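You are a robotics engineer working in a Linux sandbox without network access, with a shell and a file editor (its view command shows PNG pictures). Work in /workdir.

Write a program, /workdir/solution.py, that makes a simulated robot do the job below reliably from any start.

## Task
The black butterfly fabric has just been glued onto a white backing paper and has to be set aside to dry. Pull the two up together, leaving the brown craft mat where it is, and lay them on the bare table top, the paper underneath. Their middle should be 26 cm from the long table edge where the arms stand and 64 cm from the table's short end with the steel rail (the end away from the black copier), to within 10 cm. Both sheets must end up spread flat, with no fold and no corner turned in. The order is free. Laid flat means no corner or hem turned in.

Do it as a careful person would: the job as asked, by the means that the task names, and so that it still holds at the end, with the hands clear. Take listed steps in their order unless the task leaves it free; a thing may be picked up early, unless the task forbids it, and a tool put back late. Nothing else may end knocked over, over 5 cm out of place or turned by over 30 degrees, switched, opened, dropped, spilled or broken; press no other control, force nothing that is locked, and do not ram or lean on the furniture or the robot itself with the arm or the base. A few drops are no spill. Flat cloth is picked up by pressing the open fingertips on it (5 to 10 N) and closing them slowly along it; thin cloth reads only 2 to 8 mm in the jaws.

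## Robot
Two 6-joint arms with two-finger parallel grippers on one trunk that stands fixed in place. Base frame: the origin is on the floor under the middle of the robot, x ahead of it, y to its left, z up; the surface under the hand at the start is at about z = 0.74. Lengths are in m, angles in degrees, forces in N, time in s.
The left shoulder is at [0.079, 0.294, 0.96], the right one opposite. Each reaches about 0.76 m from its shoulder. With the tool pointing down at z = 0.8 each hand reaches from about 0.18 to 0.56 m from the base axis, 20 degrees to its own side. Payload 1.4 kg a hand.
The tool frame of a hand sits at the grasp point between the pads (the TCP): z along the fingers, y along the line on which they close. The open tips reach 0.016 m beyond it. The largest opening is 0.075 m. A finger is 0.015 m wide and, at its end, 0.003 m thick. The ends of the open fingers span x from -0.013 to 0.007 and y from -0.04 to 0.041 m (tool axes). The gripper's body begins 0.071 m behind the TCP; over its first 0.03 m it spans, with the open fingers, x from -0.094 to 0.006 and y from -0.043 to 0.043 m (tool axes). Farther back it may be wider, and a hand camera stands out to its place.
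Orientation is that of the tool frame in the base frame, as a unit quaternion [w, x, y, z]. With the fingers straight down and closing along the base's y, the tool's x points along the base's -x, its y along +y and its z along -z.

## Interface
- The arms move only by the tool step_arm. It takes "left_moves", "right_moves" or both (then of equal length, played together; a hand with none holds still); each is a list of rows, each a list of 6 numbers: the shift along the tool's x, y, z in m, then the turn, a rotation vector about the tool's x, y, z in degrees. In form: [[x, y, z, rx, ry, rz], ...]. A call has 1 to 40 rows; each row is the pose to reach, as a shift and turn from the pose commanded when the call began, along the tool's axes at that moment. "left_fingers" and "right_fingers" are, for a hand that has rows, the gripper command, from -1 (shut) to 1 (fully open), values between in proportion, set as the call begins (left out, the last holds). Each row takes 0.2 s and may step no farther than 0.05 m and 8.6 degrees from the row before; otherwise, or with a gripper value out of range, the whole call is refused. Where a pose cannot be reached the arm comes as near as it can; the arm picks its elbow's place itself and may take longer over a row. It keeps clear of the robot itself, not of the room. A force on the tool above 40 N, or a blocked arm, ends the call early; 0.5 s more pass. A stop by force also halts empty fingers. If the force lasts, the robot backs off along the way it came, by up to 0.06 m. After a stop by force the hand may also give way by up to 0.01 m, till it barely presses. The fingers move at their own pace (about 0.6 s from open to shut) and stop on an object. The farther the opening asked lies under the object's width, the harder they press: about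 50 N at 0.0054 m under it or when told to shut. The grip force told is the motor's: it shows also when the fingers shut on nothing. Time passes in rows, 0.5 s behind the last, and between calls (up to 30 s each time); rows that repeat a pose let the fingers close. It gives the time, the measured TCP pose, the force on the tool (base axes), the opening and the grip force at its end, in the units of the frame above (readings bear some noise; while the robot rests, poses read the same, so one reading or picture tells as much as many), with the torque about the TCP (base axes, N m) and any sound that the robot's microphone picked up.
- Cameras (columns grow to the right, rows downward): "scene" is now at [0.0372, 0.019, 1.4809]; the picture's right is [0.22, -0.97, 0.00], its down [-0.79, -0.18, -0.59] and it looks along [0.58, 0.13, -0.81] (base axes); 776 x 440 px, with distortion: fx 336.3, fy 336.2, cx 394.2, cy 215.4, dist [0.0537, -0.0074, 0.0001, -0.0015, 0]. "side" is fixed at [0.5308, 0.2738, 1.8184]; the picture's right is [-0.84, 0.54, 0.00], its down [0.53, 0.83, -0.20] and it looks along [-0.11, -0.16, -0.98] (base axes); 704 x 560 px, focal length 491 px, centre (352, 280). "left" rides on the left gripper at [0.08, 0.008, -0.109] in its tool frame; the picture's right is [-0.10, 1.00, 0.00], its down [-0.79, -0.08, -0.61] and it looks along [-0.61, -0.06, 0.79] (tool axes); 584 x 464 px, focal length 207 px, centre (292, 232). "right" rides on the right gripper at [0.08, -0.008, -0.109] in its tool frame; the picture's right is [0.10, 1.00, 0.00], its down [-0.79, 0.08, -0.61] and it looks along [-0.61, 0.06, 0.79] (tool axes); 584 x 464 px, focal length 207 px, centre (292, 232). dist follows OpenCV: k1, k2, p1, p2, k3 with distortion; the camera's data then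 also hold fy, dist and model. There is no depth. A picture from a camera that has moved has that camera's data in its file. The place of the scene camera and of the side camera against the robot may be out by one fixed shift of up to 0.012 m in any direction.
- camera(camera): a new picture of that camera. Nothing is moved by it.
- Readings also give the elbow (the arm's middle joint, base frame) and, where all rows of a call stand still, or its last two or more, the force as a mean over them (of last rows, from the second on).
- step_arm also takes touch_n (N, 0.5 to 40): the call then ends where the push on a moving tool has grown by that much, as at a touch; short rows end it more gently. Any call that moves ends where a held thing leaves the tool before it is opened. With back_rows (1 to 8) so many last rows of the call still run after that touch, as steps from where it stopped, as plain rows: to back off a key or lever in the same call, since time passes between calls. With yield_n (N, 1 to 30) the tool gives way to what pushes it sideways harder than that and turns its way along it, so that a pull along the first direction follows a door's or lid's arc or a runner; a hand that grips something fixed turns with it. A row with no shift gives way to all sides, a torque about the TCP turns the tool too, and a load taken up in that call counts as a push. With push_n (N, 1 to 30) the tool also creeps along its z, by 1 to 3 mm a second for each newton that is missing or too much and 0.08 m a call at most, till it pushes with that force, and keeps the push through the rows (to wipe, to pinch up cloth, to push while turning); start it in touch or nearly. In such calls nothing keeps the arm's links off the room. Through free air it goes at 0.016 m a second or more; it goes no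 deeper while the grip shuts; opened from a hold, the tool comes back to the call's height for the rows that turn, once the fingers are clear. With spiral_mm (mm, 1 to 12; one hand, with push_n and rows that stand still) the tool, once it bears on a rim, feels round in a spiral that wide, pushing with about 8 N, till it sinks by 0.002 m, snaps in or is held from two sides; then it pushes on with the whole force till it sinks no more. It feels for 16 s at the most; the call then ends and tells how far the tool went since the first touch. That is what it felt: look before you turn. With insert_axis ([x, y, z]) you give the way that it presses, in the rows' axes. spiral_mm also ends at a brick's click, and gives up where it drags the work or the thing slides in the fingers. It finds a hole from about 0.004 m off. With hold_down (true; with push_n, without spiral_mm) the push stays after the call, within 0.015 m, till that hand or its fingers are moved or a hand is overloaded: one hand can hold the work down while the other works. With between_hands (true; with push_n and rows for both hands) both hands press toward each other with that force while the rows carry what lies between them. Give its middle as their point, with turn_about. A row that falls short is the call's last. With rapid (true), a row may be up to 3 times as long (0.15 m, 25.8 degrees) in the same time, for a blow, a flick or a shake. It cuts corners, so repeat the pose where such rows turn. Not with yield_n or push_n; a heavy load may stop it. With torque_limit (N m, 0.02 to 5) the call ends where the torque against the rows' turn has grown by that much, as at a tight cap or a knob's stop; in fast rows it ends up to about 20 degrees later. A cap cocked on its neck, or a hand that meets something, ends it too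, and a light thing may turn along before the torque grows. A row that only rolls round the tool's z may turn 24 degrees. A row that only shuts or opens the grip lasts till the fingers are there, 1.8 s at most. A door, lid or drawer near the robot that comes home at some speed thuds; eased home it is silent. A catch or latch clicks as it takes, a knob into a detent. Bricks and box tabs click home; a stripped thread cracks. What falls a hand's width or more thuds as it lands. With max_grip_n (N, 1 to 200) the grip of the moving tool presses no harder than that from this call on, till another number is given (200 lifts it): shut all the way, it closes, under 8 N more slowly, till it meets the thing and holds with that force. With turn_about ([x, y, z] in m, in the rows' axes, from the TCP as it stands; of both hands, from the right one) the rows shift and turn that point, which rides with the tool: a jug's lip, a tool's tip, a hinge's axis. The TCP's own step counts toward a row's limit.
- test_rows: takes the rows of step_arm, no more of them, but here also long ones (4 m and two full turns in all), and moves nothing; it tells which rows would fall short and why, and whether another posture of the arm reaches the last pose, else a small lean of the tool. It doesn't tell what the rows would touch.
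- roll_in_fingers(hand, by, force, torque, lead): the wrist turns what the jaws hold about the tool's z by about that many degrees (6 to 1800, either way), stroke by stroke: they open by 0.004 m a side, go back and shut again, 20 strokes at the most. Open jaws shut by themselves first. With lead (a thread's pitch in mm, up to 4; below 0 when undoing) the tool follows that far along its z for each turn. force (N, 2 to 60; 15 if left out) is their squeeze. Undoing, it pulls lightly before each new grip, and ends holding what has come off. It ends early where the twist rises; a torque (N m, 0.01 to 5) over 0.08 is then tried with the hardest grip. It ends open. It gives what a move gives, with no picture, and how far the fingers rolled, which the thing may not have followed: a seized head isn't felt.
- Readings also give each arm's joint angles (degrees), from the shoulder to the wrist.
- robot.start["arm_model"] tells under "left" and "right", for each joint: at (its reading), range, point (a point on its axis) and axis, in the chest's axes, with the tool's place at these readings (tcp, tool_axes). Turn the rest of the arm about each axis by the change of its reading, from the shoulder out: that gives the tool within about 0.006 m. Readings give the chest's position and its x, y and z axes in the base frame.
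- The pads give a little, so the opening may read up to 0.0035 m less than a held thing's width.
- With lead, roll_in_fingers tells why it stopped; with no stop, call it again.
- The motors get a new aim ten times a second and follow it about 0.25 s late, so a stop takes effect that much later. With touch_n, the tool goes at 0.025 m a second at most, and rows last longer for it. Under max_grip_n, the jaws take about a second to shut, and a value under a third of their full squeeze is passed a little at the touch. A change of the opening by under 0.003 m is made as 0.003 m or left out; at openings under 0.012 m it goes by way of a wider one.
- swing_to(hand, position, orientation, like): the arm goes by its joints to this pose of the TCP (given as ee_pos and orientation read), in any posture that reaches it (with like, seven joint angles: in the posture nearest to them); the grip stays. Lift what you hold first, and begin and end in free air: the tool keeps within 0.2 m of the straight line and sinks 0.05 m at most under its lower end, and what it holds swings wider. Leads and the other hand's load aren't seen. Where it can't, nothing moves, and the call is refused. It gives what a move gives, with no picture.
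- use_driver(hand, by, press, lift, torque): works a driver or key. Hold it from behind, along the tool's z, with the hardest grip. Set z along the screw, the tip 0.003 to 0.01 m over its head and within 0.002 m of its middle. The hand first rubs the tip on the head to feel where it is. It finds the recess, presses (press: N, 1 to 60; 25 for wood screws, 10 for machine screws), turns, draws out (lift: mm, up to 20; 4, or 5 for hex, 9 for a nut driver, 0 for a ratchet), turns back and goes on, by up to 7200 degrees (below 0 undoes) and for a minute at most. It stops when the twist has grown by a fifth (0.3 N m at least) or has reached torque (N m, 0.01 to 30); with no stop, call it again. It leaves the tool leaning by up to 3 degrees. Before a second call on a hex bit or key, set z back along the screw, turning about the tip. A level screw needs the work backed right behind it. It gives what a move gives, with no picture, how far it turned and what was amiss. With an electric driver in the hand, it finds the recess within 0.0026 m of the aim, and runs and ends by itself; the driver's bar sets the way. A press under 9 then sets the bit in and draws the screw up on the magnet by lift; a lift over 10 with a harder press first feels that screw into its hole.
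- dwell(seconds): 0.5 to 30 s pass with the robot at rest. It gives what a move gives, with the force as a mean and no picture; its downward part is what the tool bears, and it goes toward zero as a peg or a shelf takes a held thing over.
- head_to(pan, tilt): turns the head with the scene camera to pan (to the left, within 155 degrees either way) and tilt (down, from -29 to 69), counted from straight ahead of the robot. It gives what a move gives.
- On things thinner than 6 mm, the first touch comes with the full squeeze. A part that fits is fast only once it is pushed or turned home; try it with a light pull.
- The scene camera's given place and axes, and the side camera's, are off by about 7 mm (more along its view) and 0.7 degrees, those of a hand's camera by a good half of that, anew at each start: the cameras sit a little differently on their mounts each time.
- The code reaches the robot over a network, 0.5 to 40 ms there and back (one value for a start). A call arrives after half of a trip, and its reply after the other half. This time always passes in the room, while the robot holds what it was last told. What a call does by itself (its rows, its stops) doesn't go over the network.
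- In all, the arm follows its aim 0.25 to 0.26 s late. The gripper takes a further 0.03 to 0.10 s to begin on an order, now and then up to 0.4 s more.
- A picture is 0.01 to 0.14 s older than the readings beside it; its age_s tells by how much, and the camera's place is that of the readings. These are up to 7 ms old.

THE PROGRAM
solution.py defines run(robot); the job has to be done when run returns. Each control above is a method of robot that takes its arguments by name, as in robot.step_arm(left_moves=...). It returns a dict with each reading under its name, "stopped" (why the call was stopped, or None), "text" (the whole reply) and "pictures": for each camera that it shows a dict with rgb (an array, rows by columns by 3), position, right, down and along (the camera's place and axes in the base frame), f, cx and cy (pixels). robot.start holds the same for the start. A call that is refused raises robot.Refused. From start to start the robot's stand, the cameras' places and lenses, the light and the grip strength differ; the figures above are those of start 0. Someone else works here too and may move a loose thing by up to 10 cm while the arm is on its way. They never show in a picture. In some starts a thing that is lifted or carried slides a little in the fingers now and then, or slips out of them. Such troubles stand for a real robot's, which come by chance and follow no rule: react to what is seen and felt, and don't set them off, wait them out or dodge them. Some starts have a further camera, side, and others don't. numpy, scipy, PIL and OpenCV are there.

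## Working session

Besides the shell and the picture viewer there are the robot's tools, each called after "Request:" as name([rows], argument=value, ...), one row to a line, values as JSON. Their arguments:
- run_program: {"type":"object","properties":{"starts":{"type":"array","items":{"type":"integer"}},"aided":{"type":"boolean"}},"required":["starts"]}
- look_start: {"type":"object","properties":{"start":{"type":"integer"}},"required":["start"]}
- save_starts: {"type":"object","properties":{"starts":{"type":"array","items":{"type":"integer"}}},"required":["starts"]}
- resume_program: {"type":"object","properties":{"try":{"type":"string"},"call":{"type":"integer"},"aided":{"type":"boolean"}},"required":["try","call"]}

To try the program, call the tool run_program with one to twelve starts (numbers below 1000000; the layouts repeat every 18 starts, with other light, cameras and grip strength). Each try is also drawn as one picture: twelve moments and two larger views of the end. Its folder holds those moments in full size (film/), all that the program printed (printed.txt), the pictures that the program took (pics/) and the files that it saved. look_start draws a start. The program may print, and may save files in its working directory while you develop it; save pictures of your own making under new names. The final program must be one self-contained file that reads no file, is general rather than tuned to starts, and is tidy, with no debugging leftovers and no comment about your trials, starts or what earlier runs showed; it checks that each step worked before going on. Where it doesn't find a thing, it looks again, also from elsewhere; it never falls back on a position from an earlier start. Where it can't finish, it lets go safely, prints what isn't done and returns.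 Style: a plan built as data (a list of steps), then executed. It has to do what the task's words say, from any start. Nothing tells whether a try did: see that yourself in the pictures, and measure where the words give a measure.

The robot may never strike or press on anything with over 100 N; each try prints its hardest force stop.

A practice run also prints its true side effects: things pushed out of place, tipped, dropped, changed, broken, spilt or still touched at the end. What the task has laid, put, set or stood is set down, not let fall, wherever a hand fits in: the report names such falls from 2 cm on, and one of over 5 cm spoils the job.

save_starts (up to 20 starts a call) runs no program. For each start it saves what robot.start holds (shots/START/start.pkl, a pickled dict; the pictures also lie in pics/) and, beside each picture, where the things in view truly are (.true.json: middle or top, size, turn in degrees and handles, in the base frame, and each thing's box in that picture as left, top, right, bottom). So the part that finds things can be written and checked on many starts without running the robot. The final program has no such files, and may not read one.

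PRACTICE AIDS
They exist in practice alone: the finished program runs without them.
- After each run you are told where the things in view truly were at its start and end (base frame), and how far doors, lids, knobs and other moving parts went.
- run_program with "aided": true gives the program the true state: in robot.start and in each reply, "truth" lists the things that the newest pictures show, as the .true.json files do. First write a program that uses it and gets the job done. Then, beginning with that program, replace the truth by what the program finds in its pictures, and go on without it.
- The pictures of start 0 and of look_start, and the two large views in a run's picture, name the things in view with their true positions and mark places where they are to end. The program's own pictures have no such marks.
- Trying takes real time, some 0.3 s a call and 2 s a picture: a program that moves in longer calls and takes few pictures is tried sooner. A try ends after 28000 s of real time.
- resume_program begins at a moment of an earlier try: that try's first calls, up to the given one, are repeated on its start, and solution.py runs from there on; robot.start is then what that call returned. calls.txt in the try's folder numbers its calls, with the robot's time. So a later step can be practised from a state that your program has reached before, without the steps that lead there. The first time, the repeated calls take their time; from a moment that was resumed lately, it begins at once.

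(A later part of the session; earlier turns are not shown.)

View /tmp/m.png

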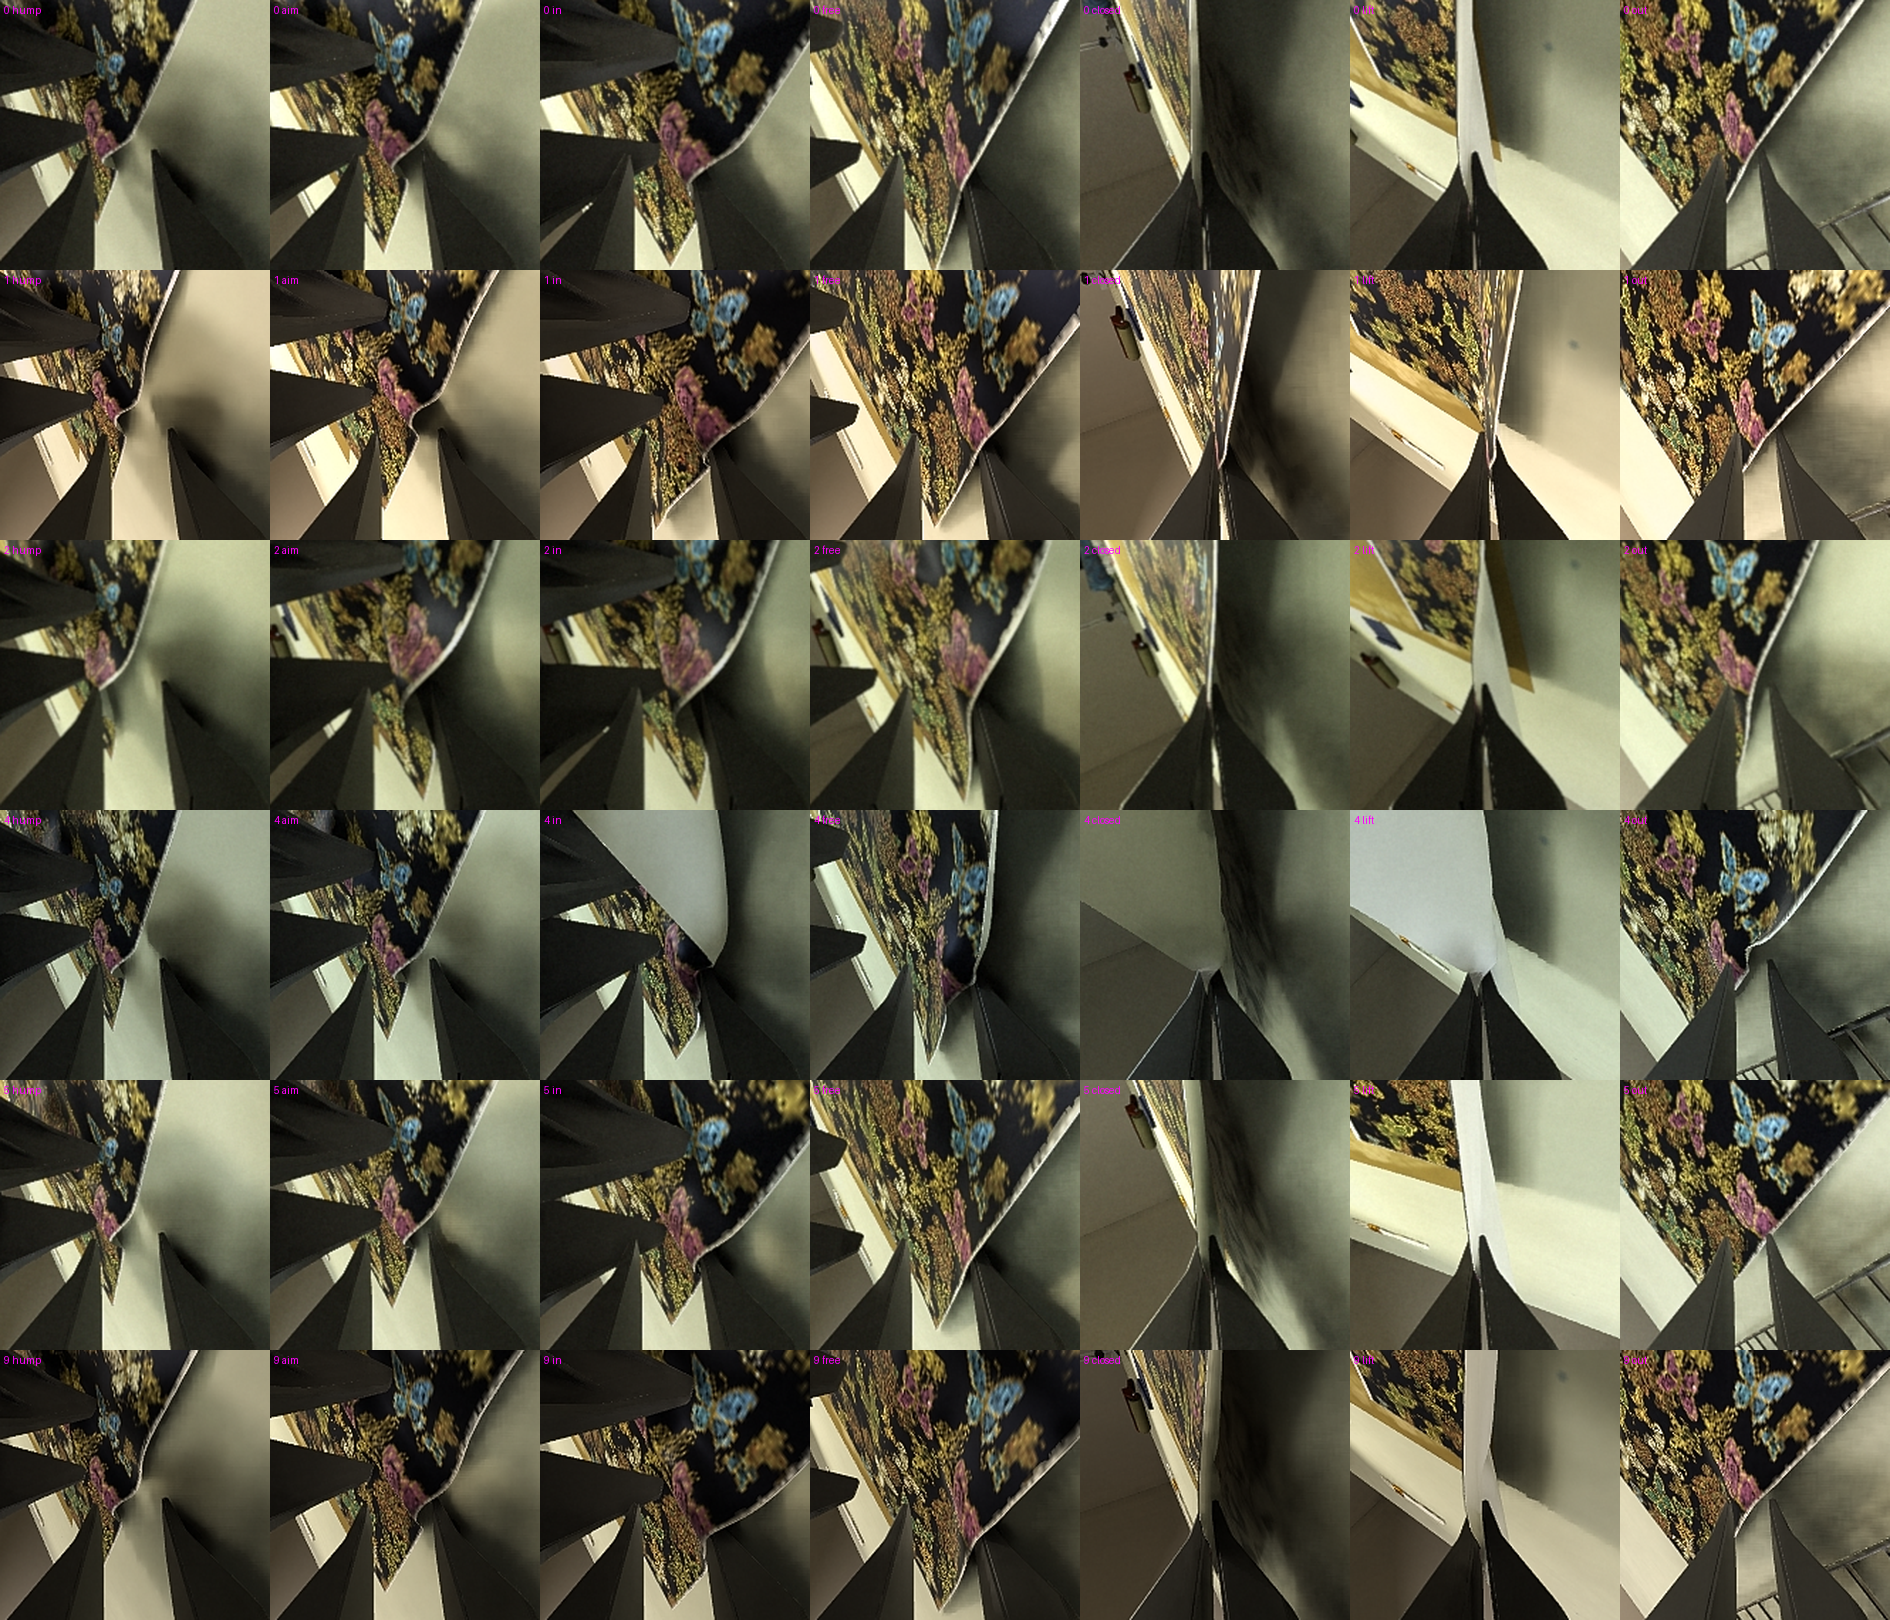

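```bash
cd /workdir && ls && ls dev runs && cat dev/core.py
```

```text
dev
pics
runs
shots
solution.py
start0
dev:
core.py
dbg.py
e1.py
e10.py
e11.py
e12.py
e13.py
e2.py
e3.py
e4.py
e5.py
e6.py
e7.py
e8.py
e9.py
edge.py
edge2.py
fake.py
grid.py
k2.py
k3.py
kin.py
lib.py
mont.py
pr.sh
sh.sh
t_edge.py
t_edge2.py
vis.py

runs:
002_start0
003_start0
004_start0
005_start0
006_start0
007_start0
008_start0
009_start0
010_start0
011_start12
011_start3
011_start6
011_start9
012_start0
012_start12
012_start15
012_start3
012_start6
012_start9
013_start0
013_start12
013_start15
013_start3
013_start6
013_start9
014_start0
014_start1
014_start2
014_start4
014_start5
014_start9
import cv2
import numpy as np
from scipy.spatial.transform import Rotation

HANDS = ("left", "right")
UP = np.array([0.0, 0.0, 1.0])
DOWN = np.diag([-1.0, 1.0, -1.0])
SIDEWAYS = np.array([[-1.0, 0.0, 0.0], [0.0, 0.0, -1.0], [0.0, -1.0, 0.0]])
TABLE_Z = 0.74
FULL_OPENING = 0.075


def about(axis, degrees):
    return Rotation.from_euler(axis, degrees, degrees=True).as_matrix()


def unit(vector):
    return vector / np.linalg.norm(vector)


def heading(vector):
    return float(np.degrees(np.arctan2(vector[1], vector[0])))


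def opening(width):
    return float(np.clip(2 * width / FULL_OPENING - 1, -1, 1))


def offset(start, goal):
    """A pose as shift and turn in the tool axes of another."""
    return np.r_[start[1].T @ (goal[0] - start[0]), Rotation.from_matrix(start[1].T @ goal[1]).as_rotvec(degrees=True)]


def rows_needed(start, goal, stride):
    step = offset(start, goal)
    return max(1, int(np.ceil(np.linalg.norm(step[:3]) / stride)), int(np.ceil(np.linalg.norm(step[3:]) / 7.5)))


def between(start, goal, count):
    turn = Rotation.from_matrix(start[1].T @ goal[1]).as_rotvec()
    return [(start[0] + share * (goal[0] - start[0]), start[1] @ Rotation.from_rotvec(share * turn).as_matrix())
            for share in np.arange(1, count + 1) / count]


class Body:
    def __init__(self, robot):
        self.robot = robot
        self.now = dict(robot.start)
        self.aim = {hand: self.pose(hand) for hand in HANDS}

    def pose(self, hand):
        w, x, y, z = self.now[hand + "_orientation"]
        return np.array(self.now[hand + "_ee_pos"], float), Rotation.from_quat([x, y, z, w]).as_matrix()

    def width(self, hand):
        return self.now[hand + "_grip_width"]

    def play(self, paths, hold=0, **options):
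        for hand, path in paths.items():
            rows = [offset(self.aim[hand], pose).tolist() for pose in path]
            options[hand + "_moves"] = rows + rows[-1:] * hold
        self.now.update(self.robot.step_arm(**options))
        for hand, path in paths.items():
            self.aim[hand] = self.pose(hand) if self.now["stopped"] else path[-1]
        self.log(paths)
        return not self.now["stopped"]

    def command(self, goals, stride=0.04, **options):
        count = max(rows_needed(self.aim[hand], goal, stride) for hand, goal in goals.items())
        return self.play({hand: between(self.aim[hand], goal, count) for hand, goal in goals.items()}, **options)

    def follow(self, hand, poses, stride=0.04, **options):
        path = [self.aim[hand]]
        for pose in poses:
            path += between(path[-1], pose, rows_needed(path[-1], pose, stride))
        return self.play({hand: path[1:]}, **options)

    def move(self, goals, **options):
        self.aim.update({hand: self.pose(hand) for hand in goals})
        return self.command(goals, **options)

    def picture(self, camera):
        return self.robot.camera(camera=camera)["pictures"][camera]
```

```bash
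cd /workdir && cat dev/edge2.py dev/dbg.py dev/e13.py
```

```text
def project(shot, points):
    """Pixels at which base-frame points appear in a picture."""
    local = (points - shot["position"]) @ np.array([shot["right"], shot["down"], shot["along"]]).T
    depth = np.maximum(local[..., 2], 1e-3)
    x, y = local[..., 0] / depth, local[..., 1] / depth
    if shot.get("dist") is not None:
        k1, k2, p1, p2, k3 = shot["dist"]
        r2 = np.minimum(x * x + y * y, 4.0)
        gain = 1 + k1 * r2 + k2 * r2 ** 2 + k3 * r2 ** 3
        x, y = (x * gain + 2 * p1 * x * y + p2 * (r2 + 2 * x * x),
                y * gain + p1 * (r2 + 2 * y * y) + 2 * p2 * x * y)
    return np.stack([shot["cx"] + shot["f"] * x, shot["cy"] + shot.get("fy", shot["f"]) * y], -1)

def sample(shot, points):
    pixels = project(shot, points).astype(np.float32)
    return cv2.remap(shot["rgb"], pixels[..., 0], pixels[..., 1], cv2.INTER_LINEAR)

def onto_level(shot, points, height):
    rays = points - shot["position"]
    return shot["position"] + rays * ((height - shot["position"][2]) / rays[..., 2:])

def best_path(score, max_jump=3, bend_cost=0.02):
    """One column per row, smooth, with the highest total score."""
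    jumps = np.arange(-max_jump, max_jump + 1)
    total, back = score[0], []
    for row in score[1:]:
        padded = np.pad(total, max_jump, constant_values=-np.inf)
        options = np.array([padded[max_jump + j:len(padded) - max_jump + j] - bend_cost * j * j for j in jumps])
        back.append(jumps[options.argmax(0)])
        total = options.max(0) + row
    path = [int(total.argmax())]
    for jump in back[::-1]:
        path.append(path[-1] + jump[path[-1]])
    return np.array(path[::-1])

def paleness(rgb):
    """High on white and on the table, low on black and on strong colours."""
    return np.log(rgb.min(2).astype(np.float32) + 10.0)

def edge_line(shot, middle, along):
    """The straight boundary between table (left) and fabric near a guessed one."""
    s, t = np.arange(-0.07, 0.0801, 0.002), np.arange(-0.04, 0.0401, 0.0005)
    found = []
    for turn in np.arange(-14.0, 14.1, 1.0):
        way = about("z", turn) @ along
        out = np.cross(UP, way)
        pale = paleness(sample(shot, middle + s[:, None, None] * way + t[None, :, None] * out))
        pale = cv2.morphologyEx(pale, cv2.MORPH_OPEN, np.ones((3, 9)))
        step = np.clip(pale[:, 6:] - pale[:, :-6], -0.5, 1.0).mean(0)
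        step = np.convolve(step, np.ones(5) / 5, "same")
        found.append((float(step.max()), middle + t[3 + step.argmax()] * out, way))
    return max(found, key=lambda line: line[0])

def edge_profile(shot, middle, along, dbg=None):
    s, h = np.arange(-0.065, 0.0651, 0.001), np.arange(-0.008, 0.0281, 0.0005)
    rgb = sample(shot, middle + s[:, None, None] * along + h[None, :, None] * UP)
    pale = cv2.GaussianBlur(paleness(rgb), (0, 0), 0.7)
    above, below = np.roll(pale, -4, 1), np.roll(pale, 4, 1)
    score = np.clip(pale - above, 0, 0.8) + 2 * np.clip(pale - np.maximum(above, below), 0, 0.4)
    sharp = np.clip(pale[:, :-3] - pale[:, 3:] - 0.45, 0, 0.4)
    score -= 0.8 * np.pad(sharp.cumsum(1), ((0, 0), (5, 0)))[:, :-2]
    score[:, :4] = score[:, -4:] = -1
    path = best_path(score)
    height = h[path]
    flanks = [np.flatnonzero(s < -0.035), np.flatnonzero(s > 0.035)]
    low = np.concatenate([f[height[f] <= np.median(height[f])] for f in flanks])
    base = np.polyfit(s[low], height[low], 1)
    rise = np.convolve(height - np.polyval(base, s), np.ones(11) / 11, "same")
    ends = onto_level(shot, np.array([middle + e * along + np.polyval(base, e) * UP for e in (-0.05, 0.05)]), middle[2])
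    way = (ends[1] - ends[0]) / np.linalg.norm(ends[1] - ends[0])
    at = s[rise >= 0.7 * rise.max()].mean()
    crest = onto_level(shot, middle + along * at + np.polyval(base, at) * UP, middle[2])
    if dbg is not None:
        im = rgb.copy(); im[np.arange(len(s))[::2], path[::2]] = (255, 0, 0)
        dbg.append(cv2.resize(im.transpose(1, 0, 2)[::-1], None, fx=2.3, fy=1.5))
    return crest, way, float(rise.max())

def trace_edge(shot, middle, along, dbg=None):
    contrast, middle, along = edge_line(shot, middle, along)
    return (*edge_profile(shot, middle, along, dbg), contrast)

def toe(width):
    """The lower fingertip's edge in the tool frame."""
    return np.array([-0.002, width / 2 + 0.003, 0.016])

def camera_shift(shot, pose, width):
    y, z = width / 2 + np.arange(-0.012, 0.0141, 0.0005), np.arange(0.03, -0.0121, -0.0005)
    plane = np.stack(np.broadcast_arrays(0.007, y[None, :], z[:, None]), -1)
    grey = sample(shot, pose[0] + plane @ pose[1].T).mean(2)
    dark = grey < 0.5 * (np.percentile(grey, 5) + np.median(grey[:, y > width / 2]))
    labels = cv2.connectedComponents(dark.astype(np.uint8))[1]
    at_root = labels[-1, dark[-1] & (y > width / 2 - 0.003)]
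    if len(at_root) == 0:
        return np.zeros(3)
    rows, columns = np.nonzero(labels == np.bincount(at_root).argmax())
    tip = rows <= rows.min() + 3
    shift = np.array([0.0, width / 2 + 0.0012 - y[columns[tip]].mean(), 0.016 - z[rows.min()]])
    return shift if np.linalg.norm(shift) < 0.009 else np.zeros(3)

import json
from PIL import Image
STARTS={0: [0.3462, 0.1913, 0.308, -0.1279], 1: [0.3102, 0.1216, 0.2963, -0.1532], 2: [0.3117, 0.1158, 0.3587, -0.1635], 3: [0.3076, 0.1282, 0.3219, -0.0856], 4: [0.2518, 0.1014, 0.2883, -0.1674], 5: [0.3406, 0.1983, 0.3048, -0.1282], 6: [0.3368, 0.2046, 0.2664, -0.0712], 7: [0.3201, 0.0916, 0.3478, -0.1849], 8: [0.3539, 0.1766, 0.3601, -0.1622], 9: [0.3606, 0.1568, 0.2626, -0.0698], 10: [0.2533, 0.0993, 0.3516, -0.1774], 11: [0.2933, 0.1588, 0.2604, -0.0792], 12: [0.3566, 0.1711, 0.3597, -0.1598], 13: [0.2542, 0.096, 0.3344, -0.2075], 14: [0.3113, 0.1171, 0.3017, -0.1413], 15: [0.308, 0.1261, 0.3196, -0.0926], 16: [0.3629, 0.1574, 0.3452, -0.1933], 17: [0.3087, 0.1294, 0.3207, -0.0929]}
def variant(robot,starts):
    p=np.array(robot.start['left_ee_pos'][:2]+robot.start['right_ee_pos'][:2])
    return starts.index(min(starts,key=lambda k:np.linalg.norm(np.array(STARTS[k])-p)))
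LOG=open('log.txt','w')
def say(*a): print(*a,file=LOG,flush=True)
TAG=['']
def _log(self,hands):
    t=f"{TAG[0]} t={self.now['time_s']}"
    for h in hands:
        p,R=self.pose(h)
        t+=f" {h[0].upper()} p={p.round(4).tolist()} aim-p={(self.aim[h][0]-p).round(3).tolist()} z={R[:,2].round(2).tolist()} F={self.now[h+'_ft_force']} M={self.now[h+'_ft_torque']} w={self.width(h)}"
    say(t.replace(', ',','),self.now['stopped'] or '')
Body.log=_log
COUNT=[0]
def snap(b,tag,cams=('scene',)):
    out={}
    for c in cams:
        try: rep=b.robot.camera(camera=c)
        except b.robot.Refused: continue
        out[c]=rep['pictures'][c]
        Image.fromarray(out[c]['rgb']).save(f'x{COUNT[0]:02d}_{tag}_{c}.png')
        json.dump({k:(v.tolist() if hasattr(v,'tolist') else v) for k,v in {**out[c],**{k:v for k,v in b.now.items() if k.startswith('left_')},'truth':rep.get('truth')}.items() if k!='rgb'},open(f'x{COUNT[0]:02d}_{tag}_{c}.json','w'))
        for th in rep.get('truth',[]):
            if th['name']=='backing paper' and 'C' not in out:
                out['C']=np.array(th['own_corners'])
                say('  T',tag,th['centre'],str(th['own_corners']).replace(', ',','),'top',th['top_z'],'open',th['lies_open'])
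    COUNT[0]+=1
    return out
def natural(h):
    return 0.92*np.degrees(2*h/(24*0.114**3*h)**0.25)
def run(robot):
    b=Body(robot)
    v=variant(robot,[0,1,2,4,5,9])
    squeeze,bite,h0,hmax,grip=[(0.011,0.017,0.033,0.12,200),(0.010,0.017,0.033,0.12,200),(0.011,0.017,0.045,0.12,200),(0.011,0.023,0.033,0.12,200),(0.011,0.017,0.033,0.17,200),(0.011,0.017,0.033,0.12,12)][v]
    say('variant',v)
    SK=30
    TAG[0]='park'
    b.move({'left':(np.array([0.25,0.5,1.0]),DOWN),'right':(np.array([0.2,-0.5,1.0]),DOWN)},stride=0.048)
    robot.head_to(pan=35,tilt=50); snap(b,'end')
    robot.head_to(pan=0,tilt=58); C=snap(b,'clear')['C']
    c0=C.mean(0); target=c0+[0.085,0.47,0]
    # pre-slide
    pl=np.array([c0[0],C[0,1]-0.033,0.768]); r=pl-[0.06,0.3,0.768]
    RL=about('z',heading(r))@about('y',-np.clip((np.linalg.norm(r)-0.46)/0.0036,18,40))@DOWN
    pass; pr=np.array([c0[0],C[3,1]-0.035,0.766])
    TAG[0]='above'
    b.move({'left':(pl+[0,0,0.04],RL),'right':(pr+[0,0,0.04],DOWN)},left_fingers=-1,right_fingers=-1,stride=0.048)
    snap(b,'hover')
    b.move({'left':(pl,RL),'right':(pr,DOWN)})
    TAG[0]='press'
    b.command({'left':(pl+[-0.004,0.004,-0.028],RL),'right':(pr-[0,0,0.045],DOWN)},stride=0.012,hold=1)
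    TAG[0]='slide'
    b.command({'left':(b.aim['left'][0]+[0.005,0.18,0],RL)},stride=0.015,hold=1)
    TAG[0]='unload'
    b.command({h:b.pose(h) for h in HANDS},stride=0.025)
    b.command({h:(b.aim[h][0]+0.06*UP,b.aim[h][1]) for h in HANDS})
    C=snap(b,'slid')['C']
    e=unit(C[0]-C[1]); n=np.cross(UP,e); yaw=heading(e)
    mid=(C[0]+C[1])/2; mid[2]=TABLE_Z
    RR=about('z',yaw)@about('x',30)@about('z',90)@DOWN; P=mid-0.05*n+0.007*e*0
    w=0.03
    RL=about('z',yaw+SK)@about('x',30)@SIDEWAYS; ahead=about('z',SK)@-n
    def lp(at,R=None,width=w):
        R=RL if R is None else R
        return at-R@toe(width),R
    def toe_at():
        p,R=b.pose('left'); return p+R@toe(b.width('left'))
    TAG[0]='clear'
    b.move({'left':lp(mid-0.11*ahead+0.08*UP),'right':(np.array([mid[0]-0.02,mid[1]-0.35,0.86]),about('z',45)@DOWN)},left_fingers=opening(w),right_fingers=1)
    snap(b,'ready')
    TAG[0]='above'
    b.move({'left':lp(mid-0.055*ahead+0.035*UP),'right':(P+0.06*UP,RR)})
    b.move({'left':lp(mid-0.05*ahead+0.015*UP),'right':(P+0.028*UP,RR)},hold=1)
    shot=snap(b,'above',('left','scene'))['left']
    shift=camera_shift(shot,b.pose('left'),b.width('left')); say('shift',shift.round(4))
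    def look(tag,mid,e):
        shot=snap(b,tag,('left',))['left']
        shot={**shot,**{k:np.array(shot[k]) for k in ('right','down','along')},'position':np.array(shot['position'])+b.pose('left')[1]@shift}
        r=trace_edge(shot,mid,e); say('  edge',tag,r[0].round(4),round(heading(r[1]),1),round(r[2],4),round(r[3],2),'toe',toe_at().round(4)); return r
    TAG[0]='press'
    deeper=np.array([0,0,-1.0])-0.4*unit(np.array([0.45,1.0,0]))
    ok=b.command({'left':lp(mid-0.05*ahead-0.012*UP),'right':(b.aim['right'][0]-0.010*UP+0.048*deeper,RR)},stride=0.012,hold=2)
    z0=toe_at()[2]; mid[2]=z0
    for _ in range(3):
        if b.now['right_ft_force'][2]>=11.5: break
        b.command({'right':(b.aim['right'][0]+0.008*deeper,b.aim['right'][1])},hold=2)
    TAG[0]='unloadL'
    b.command({'left':(b.pose('left')[0]+0.002*UP,b.pose('left')[1])})
    def level():
        TAG[0]='level'; gain=5.0; prev=0
        for _ in range(7):
            axis=unit(np.cross(b.pose('right')[1][:,1],-UP))
            m=float(np.dot(b.now['right_ft_torque'],axis))
            if abs(m)<0.07: return
            if m*prev<0: gain*=0.6
            prev=m
            b.command({'right':(b.aim['right'][0],Rotation.from_rotvec(axis*gain*np.clip(m,-0.4,0.4),degrees=True).as_matrix()@b.aim['right'][1])},hold=2)
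    for attempt in range(3):
        level()
        TAG[0]='hump'
        b.command({'right':b.aim['right']},hold=2,right_fingers=opening(FULL_OPENING-squeeze))
        crest,e,rise,_=look('hump',mid,e)
        if 0.004<rise<0.009:
            b.command({'right':b.aim['right']},hold=2,right_fingers=opening(FULL_OPENING-squeeze-0.0035))
            crest,e,rise,_=look('hump',mid,e)
        if rise>=0.007: break
        b.command({'right':(b.aim['right'][0]+0.008*deeper,b.aim['right'][1])},hold=2,right_fingers=1)
    TAG[0]='aim'
    yaw=heading(e); n=np.cross(UP,e); ahead=about('z',SK)@-n; RL=about('z',yaw+SK)@about('x',30)@SIDEWAYS
    b.move({'left':lp(crest-0.025*ahead+0.004*UP)})
    b.move({'left':lp(crest-0.012*ahead+0.001*UP)},hold=1)
    crest,e,rise,_=look('aim',crest,e)
    TAG[0]='in'
    b.move({'left':lp(crest+bite*ahead-0.002*UP)},stride=0.008,hold=1)
    say('  bite',np.dot(toe_at()-crest,ahead).round(4),'side',np.dot(toe_at()-crest,np.cross(UP,ahead)).round(4),'z',round(toe_at()[2]-z0,4))
    if np.dot(toe_at()-crest,ahead)<bite-0.003:
        b.move({'left':lp(crest+bite*ahead-0.001*UP)},hold=1)
        say('  bite',np.dot(toe_at()-crest,ahead).round(4))
    snap(b,'in',('left','scene'))
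    TAG[0]='freeR'
    b.command({'right':b.pose('right')},stride=0.015)
    b.command({'right':(b.aim['right'][0]+0.05*UP-0.02*n,b.aim['right'][1])},stride=0.025)
    snap(b,'free',('left','scene'))
    def held(h,yaw=yaw): return about('z',yaw)@about('x',natural(h))@about('z',SK)@SIDEWAYS
    TAG[0]='raise'
    t=toe_at(); R=held(h0)
    b.move({'left':lp(t+(h0-0.020)*UP-0.001*n,R),'right':(np.array([mid[0]-0.1,mid[1]-0.3,0.92]),about('z',45)@DOWN)},stride=0.04)
    snap(b,'raised',('left','scene'))
    TAG[0]='close'
    b.command({'left':b.aim['left']},hold=4,left_fingers=-1,max_grip_n=grip)
    snap(b,'closed',('left','scene'))
    if b.width('left')<0.0006:
        print('missed'); b.move({'left':(b.pose('left')[0]+0.1*UP,b.pose('left')[1])}); return
    TAG[0]='lift'
    p=b.pose('left')[0]; b.aim['left']=b.pose('left')
    hs=np.linspace(p[2]-z0,hmax,7)[1:]
    b.follow('left',[(np.array([p[0],p[1]+0.003*k,z0+h]),held(h)) for k,h in enumerate(hs)])
    snap(b,'lift',('left','scene','side'))
    goal=target+[0,0.165,0]; goal[0]+=p[0]-(C.mean(0)[0])
    TAG[0]='carry'
    p=b.aim['left'][0]; h1=0.06
    path=[]
    for u in np.linspace(0,1,15)[1:]:
        h=hmax+(h1-hmax)*np.clip((u-0.55)/0.45,0,1)
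        path.append((np.array([*(p[:2]+u*(goal[:2]-p[:2])),z0+h]),held(h,yaw*(1-u))))
    b.follow('left',path,hold=1)
    snap(b,'lower',('left','scene','side'))
    TAG[0]='open'
    b.command({'left':b.aim['left']},hold=2,left_fingers=opening(0.018))
    snap(b,'open',('left','scene'))
    t=toe_at(); t[2]=z0; R=about('z',38)@about('x',45)@SIDEWAYS
    TAG[0]='down'
    b.move({'left':lp(t+[-0.003,0.012,0.010],R,0.018)},stride=0.012)
    snap(b,'down',('left','scene'))
    TAG[0]='out'
    b.move({'left':lp(t+[-0.025,0.04,0.022],R,0.018)},stride=0.012)
    snap(b,'out',('left','scene'))
    TAG[0]='park'
    b.move({'left':lp(t+[-0.05,0.05,0.10],R,0.018)})
    b.move({'left':(np.array([0.25,0.5,1.0]),DOWN),'right':(np.array([0.2,-0.5,1.0]),DOWN)},stride=0.048)
    snap(b,'final',('scene','side'))
```

```bash
cd /workdir && cat dev/vis.py dev/grid.py dev/mont.py dev/fake.py dev/t_edge2.py; ls runs/014_start0 runs/014_start0/film | head -120
```

```text
import numpy as np, cv2, json
from PIL import Image
from scipy.spatial.transform import Rotation as Rot
def load(f):
    c=json.load(open(f[:-4]+'.json')); c={k:(np.array(v) if isinstance(v,list) else v) for k,v in c.items()}
    c['rgb']=np.array(Image.open(f).convert('RGB')); return c
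def project(c,P):
    R=np.array([c['right'],c['down'],c['along']]); Q=(P-c['position'])@R.T
    z=np.maximum(Q[...,2],1e-3); x=Q[...,0]/z; y=Q[...,1]/z
    if c.get('dist') is not None:
        k1,k2,p1,p2,k3=c['dist']; r2=np.minimum(x*x+y*y,4); s=1+k1*r2+k2*r2**2+k3*r2**3
        x,y=x*s+2*p1*x*y+p2*(r2+2*x*x), y*s+p1*(r2+2*y*y)+2*p2*x*y
    return np.stack([c['cx']+c['f']*x,c['cy']+c.get('fy',c['f'])*y],-1)
def ortho(c,x0=0.1,x1=1.1,y0=-0.8,y1=1.1,res=0.002,z=0.74):
    xs=np.arange(x1,x0,-res); ys=np.arange(y1,y0,-res)
    P=np.stack(np.broadcast_arrays(xs[:,None],ys[None,:],z),-1)
    uv=project(c,P).astype(np.float32)
    return cv2.remap(c['rgb'],uv[...,0],uv[...,1],cv2.INTER_LINEAR)
def truepose(hand,ref,box=(0.2,0.7,-0.5,0.1),res=0.001):
    x0,x1,y0,y1=box
    A=ortho(ref,*box,res); B=ortho(hand,*box,res)
    sift=cv2.SIFT_create(); 
    ka,da=sift.detectAndCompute(cv2.cvtColor(A,cv2.COLOR_RGB2GRAY),None); kb,db=sift.detectAndCompute(cv2.cvtColor(B,cv2.COLOR_RGB2GRAY),None)
    m=[a for a,b in cv2.BFMatcher().knnMatch(db,da,k=2) if a.distance<0.8*b.distance]
    w=lambda k:[x1-k.pt[1]*res,y1-k.pt[0]*res,0.74]
    P=np.array([w(ka[a.trainIdx]) for a in m]); uv=project(hand,np.array([w(kb[a.queryIdx]) for a in m]))
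    K=np.array([[hand['f'],0,hand['cx']],[0,hand['f'],hand['cy']],[0,0,1.]])
    R0=np.array([hand['right'],hand['down'],hand['along']])
    H,inl=cv2.findHomography(uv,P[:,:2]*1000,cv2.RANSAC,2.5); inl=np.flatnonzero(inl)
    ok,rv,tv=cv2.solvePnP(P[inl],uv[inl],K,None,cv2.Rodrigues(R0)[0],(-R0@hand['position']).reshape(3,1),True)
    R=cv2.Rodrigues(rv)[0]; pos=-R.T@tv.ravel()
    return len(m),len(inl),(pos-hand['position']).round(4),Rot.from_matrix(R.T@R0).as_rotvec(degrees=True).round(2),R.T@R0,pos
if __name__=='__main__':
    d='/workdir/runs/002_start0/'
    for ref in ('x00_clear_side.png','x00_clear_scene.png'):
      for f in ('pics/000_right.png','x02_above_right.png'):
        r=truepose(load(d+f),load(d+ref)); print(ref,f,r[:4])
    Image.fromarray(np.vstack([ortho(load(d+'x00_clear_scene.png')),ortho(load(d+'x00_clear_side.png'))])).save('/tmp/m.png')
import sys,glob
from PIL import Image, ImageDraw
run=sys.argv[1]; starts=sys.argv[2].split(','); tags=sys.argv[3].split(','); box=tuple(map(int,sys.argv[4].split(','))); W=int(sys.argv[5]); cam=sys.argv[6] if len(sys.argv)>6 else 'left'
H=int(W*(box[3]-box[1])/(box[2]-box[0]))
M=Image.new('RGB',(len(tags)*W,len(starts)*H))
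for r,s in enumerate(starts):
    for c,t in enumerate(tags):
        f=sorted(glob.glob(f'runs/{run}_start{s}/x*_{t}_{cam}.png'))
        if not f: continue
        im=Image.open(f[-1]).convert('RGB').crop(box).resize((W,H),Image.LANCZOS)
        ImageDraw.Draw(im).text((4,4),f'{s} {t}',fill=(255,0,255)); M.paste(im,(c*W,r*H))
M.save('/tmp/m.png')
import sys,glob
from PIL import Image, ImageDraw
cols=int(sys.argv[1]); W=int(sys.argv[2]); fs=[]
for a in sys.argv[3:]: fs+=sorted(glob.glob(a))
ims=[Image.open(f).convert('RGB') for f in fs]
ims=[i.resize((W,int(i.height*W/i.width)),Image.LANCZOS) for i in ims]
H=max(i.height for i in ims)
M=Image.new('RGB',(W*cols,H*((len(ims)+cols-1)//cols)))
for k,(i,f) in enumerate(zip(ims,fs)):
    ImageDraw.Draw(i).text((4,4),'/'.join(f.split('/')[-2:]),fill=(255,0,255))
    M.paste(i,((k%cols)*W,(k//cols)*H))
M.save('/tmp/m.png')
"""Dry run: a kinematic stand-in that checks row limits and reach, replaying old pictures."""
import sys,pickle,os,importlib.util,numpy as np
sys.path.insert(0,'/workdir/dev')
from scipy.spatial.transform import Rotation as Rot
import kin
class Fake:
    class Refused(Exception): pass
    def __init__(s,k):
        s.start=pickle.load(open(f'/workdir/shots/{k}/start.pkl','rb')); s.now=dict(s.start); s.q={h:None for h in('left','right')}; s.t=0
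        off=[(0,0),(0.05,-0.05),(0.05,0)][k%3]
        s.C=np.array([[0.567,-0.042,0.74],[0.253,-0.042,0.74],[0.253,-0.39,0.74],[0.567,-0.39,0.74]])+[*off,0]
    def head_to(s,**k): return s.now
    def camera(s,camera):
        if s.t>11 and not hasattr(s,'m'): s.C=s.C+[0.01,0.17,0]; s.m=1
        return dict(pictures=s.start['pictures'],truth=[dict(name='backing paper',centre=s.C.mean(0).tolist(),own_corners=s.C.tolist(),top_z=0.74,lies_open=1)])
    def step_arm(s,**k):
        n=[]
        for h in('left','right'):
            rows=k.get(h+'_moves')
            if rows is None: assert h+'_fingers' not in k; continue
            n.append(len(rows)); assert 1<=len(rows)<=40,len(rows)
            q=s.now[h+'_orientation']; R=Rot.from_quat([*q[1:],q[0]]).as_matrix(); p=np.array(s.now[h+'_ee_pos']); prev=np.zeros(6)
            for r in rows:
                r=np.array(r); assert np.linalg.norm(r[:3]-prev[:3])<=0.05
                assert np.degrees((Rot.from_rotvec(prev[3:],degrees=True).inv()*Rot.from_rotvec(r[3:],degrees=True)).magnitude())<=8.6
                prev=r; P=p+R@r[:3]; O=R@Rot.from_rotvec(r[3:],degrees=True).as_matrix()
                s.q[h],e=kin.ik(h,P,O,s.q[h])
                if e>0.1: print('UNREACHABLE',round(s.t,1),h,P.round(3),round(e,2),s.q[h].round())
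            q=Rot.from_matrix(O).as_quat(); s.now[h+'_ee_pos']=P.tolist(); s.now[h+'_orientation']=[q[3],*q[:3]]
            s.now[h+'_ft_force']=[0,0,12]
            if h+'_fingers' in k: s.now[h+'_grip_width']=max(0.0016,(k[h+'_fingers']+1)*0.0375)
        assert len(set(n))==1
        s.t+=0.2*n[0]+0.5; s.now['time_s']=round(s.t,1)
        return dict(s.now)
if __name__=='__main__':
    os.makedirs('/tmp/fake',exist_ok=True); os.chdir('/tmp/fake')
    spec=importlib.util.spec_from_file_location('sol','/workdir/solution.py'); m=importlib.util.module_from_spec(spec); spec.loader.exec_module(m)
    m.trace_edge=lambda shot,mid,e,dbg=None:(mid,e,0.012,1.0)
    for k in sys.argv[1:]:
        f=Fake(int(k)); m.run(f); print(k,'time',f.t)
import sys,glob,re; sys.path.insert(0,'/workdir/dev')
exec(open('/workdir/dev/core.py').read()); exec(open('/workdir/dev/edge2.py').read())
import vis
from PIL import Image
def pose(c):
    w,x,y,z=c['left_orientation']; return np.array(c['left_ee_pos']),Rotation.from_quat([x,y,z,w]).as_matrix()
rows=[]
for s in (0,1,2,4,5,9):
    d=f'/workdir/runs/014_start{s}/'
    log=open(d+'log.txt').read()
    c=vis.load(glob.glob(d+'x*_above_left.png')[0]); shift=camera_shift(c,pose(c),0.03)
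    E=[np.array(m.split(),float) for m in re.findall(r'edge \w+ \[([^\]]*)\]',log)]
    z0=E[0][2]; row=[]
    C=[t for t in c['truth'] if t['name']=='backing paper'][0]['own_corners']; mid=np.mean(C[:2],0)+[0.005,0.015,0]; mid[2]=z0
    for t in ('hump','aim','in'):
        c=vis.load(sorted(glob.glob(d+f'x*_{t}_left.png'))[-1]); p,R=pose(c); c['position']=c['position']+R@shift
        dbg=[]
        if t!='in':
            con,m,e=edge_line(c,mid,np.array([1.,0,0])); r=edge_profile(c,m,e,dbg)
            print(s,t,shift.round(4),r[0].round(4),round(heading(r[1]),1),round(r[2],4),round(con,2))
            row.append(cv2.resize(dbg[0],(520,200)))
        if t!='hump':
            im=vis.ortho(c,mid[0]-0.04,mid[0]+0.06,mid[1]-0.05,mid[1]+0.05,0.0005,z0)
            px=lambda q:(int((mid[1]+0.05-q[1])/0.0005),int((mid[0]+0.06-q[0])/0.0005))
            a=p+R@[0.007,0.018,0.016]; b_=p+R@[-0.013,0.018,0.016]
            im=(255*(im/255.)**0.7).astype(np.uint8)
            cv2.line(im,px(a),px(b_),(255,0,0),1); cv2.circle(im,px(r[0]),2,(0,255,255),-1); cv2.line(im,px(r[0]-0.05*r[1]),px(r[0]+0.05*r[1]),(0,255,255),1)
            row.append(im)
    rows.append(np.hstack(row))
Image.fromarray(np.vstack(rows)).save('/tmp/m.png')
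runs/014_start0:
calls.txt
film
film.png
log.txt
pics
printed.txt
solution.py
x00_end_scene.json
x00_end_scene.png
x01_clear_scene.json
x01_clear_scene.png
x02_hover_scene.json
x02_hover_scene.png
x03_slid_scene.json
x03_slid_scene.png
x04_ready_scene.json
x04_ready_scene.png
x05_above_left.json
x05_above_left.png
x05_above_scene.json
x05_above_scene.png
x06_hump_left.json
x06_hump_left.png
x07_aim_left.json
x07_aim_left.png
x08_in_left.json
x08_in_left.png
x08_in_scene.json
x08_in_scene.png
x09_free_left.json
x09_free_left.png
x09_free_scene.json
x09_free_scene.png
x10_raised_left.json
x10_raised_left.png
x10_raised_scene.json
x10_raised_scene.png
x11_closed_left.json
x11_closed_left.png
x11_closed_scene.json
x11_closed_scene.png
x12_lift_left.json
x12_lift_left.png
x12_lift_scene.json
x12_lift_scene.png
x12_lift_side.json
x12_lift_side.png
x13_lower_left.json
x13_lower_left.png
x13_lower_scene.json
x13_lower_scene.png
x13_lower_side.json
x13_lower_side.png
x14_open_left.json
x14_open_left.png
x14_open_scene.json
x14_open_scene.png
x15_down_left.json
x15_down_left.png
x15_down_scene.json
x15_down_scene.png
x16_out_left.json
x16_out_left.png
x16_out_scene.json
x16_out_scene.png
x17_final_scene.json
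x17_final_scene.png
x17_final_side.json
x17_final_side.png

runs/014_start0/film:
00_0s.png
01_5s.png
02_15s.png
03_17s.png
04_23s.png
05_35s.png
06_39s.png
07_44s.png
08_50s.png
09_52s.png
10_56s.png
11_60s.png
```

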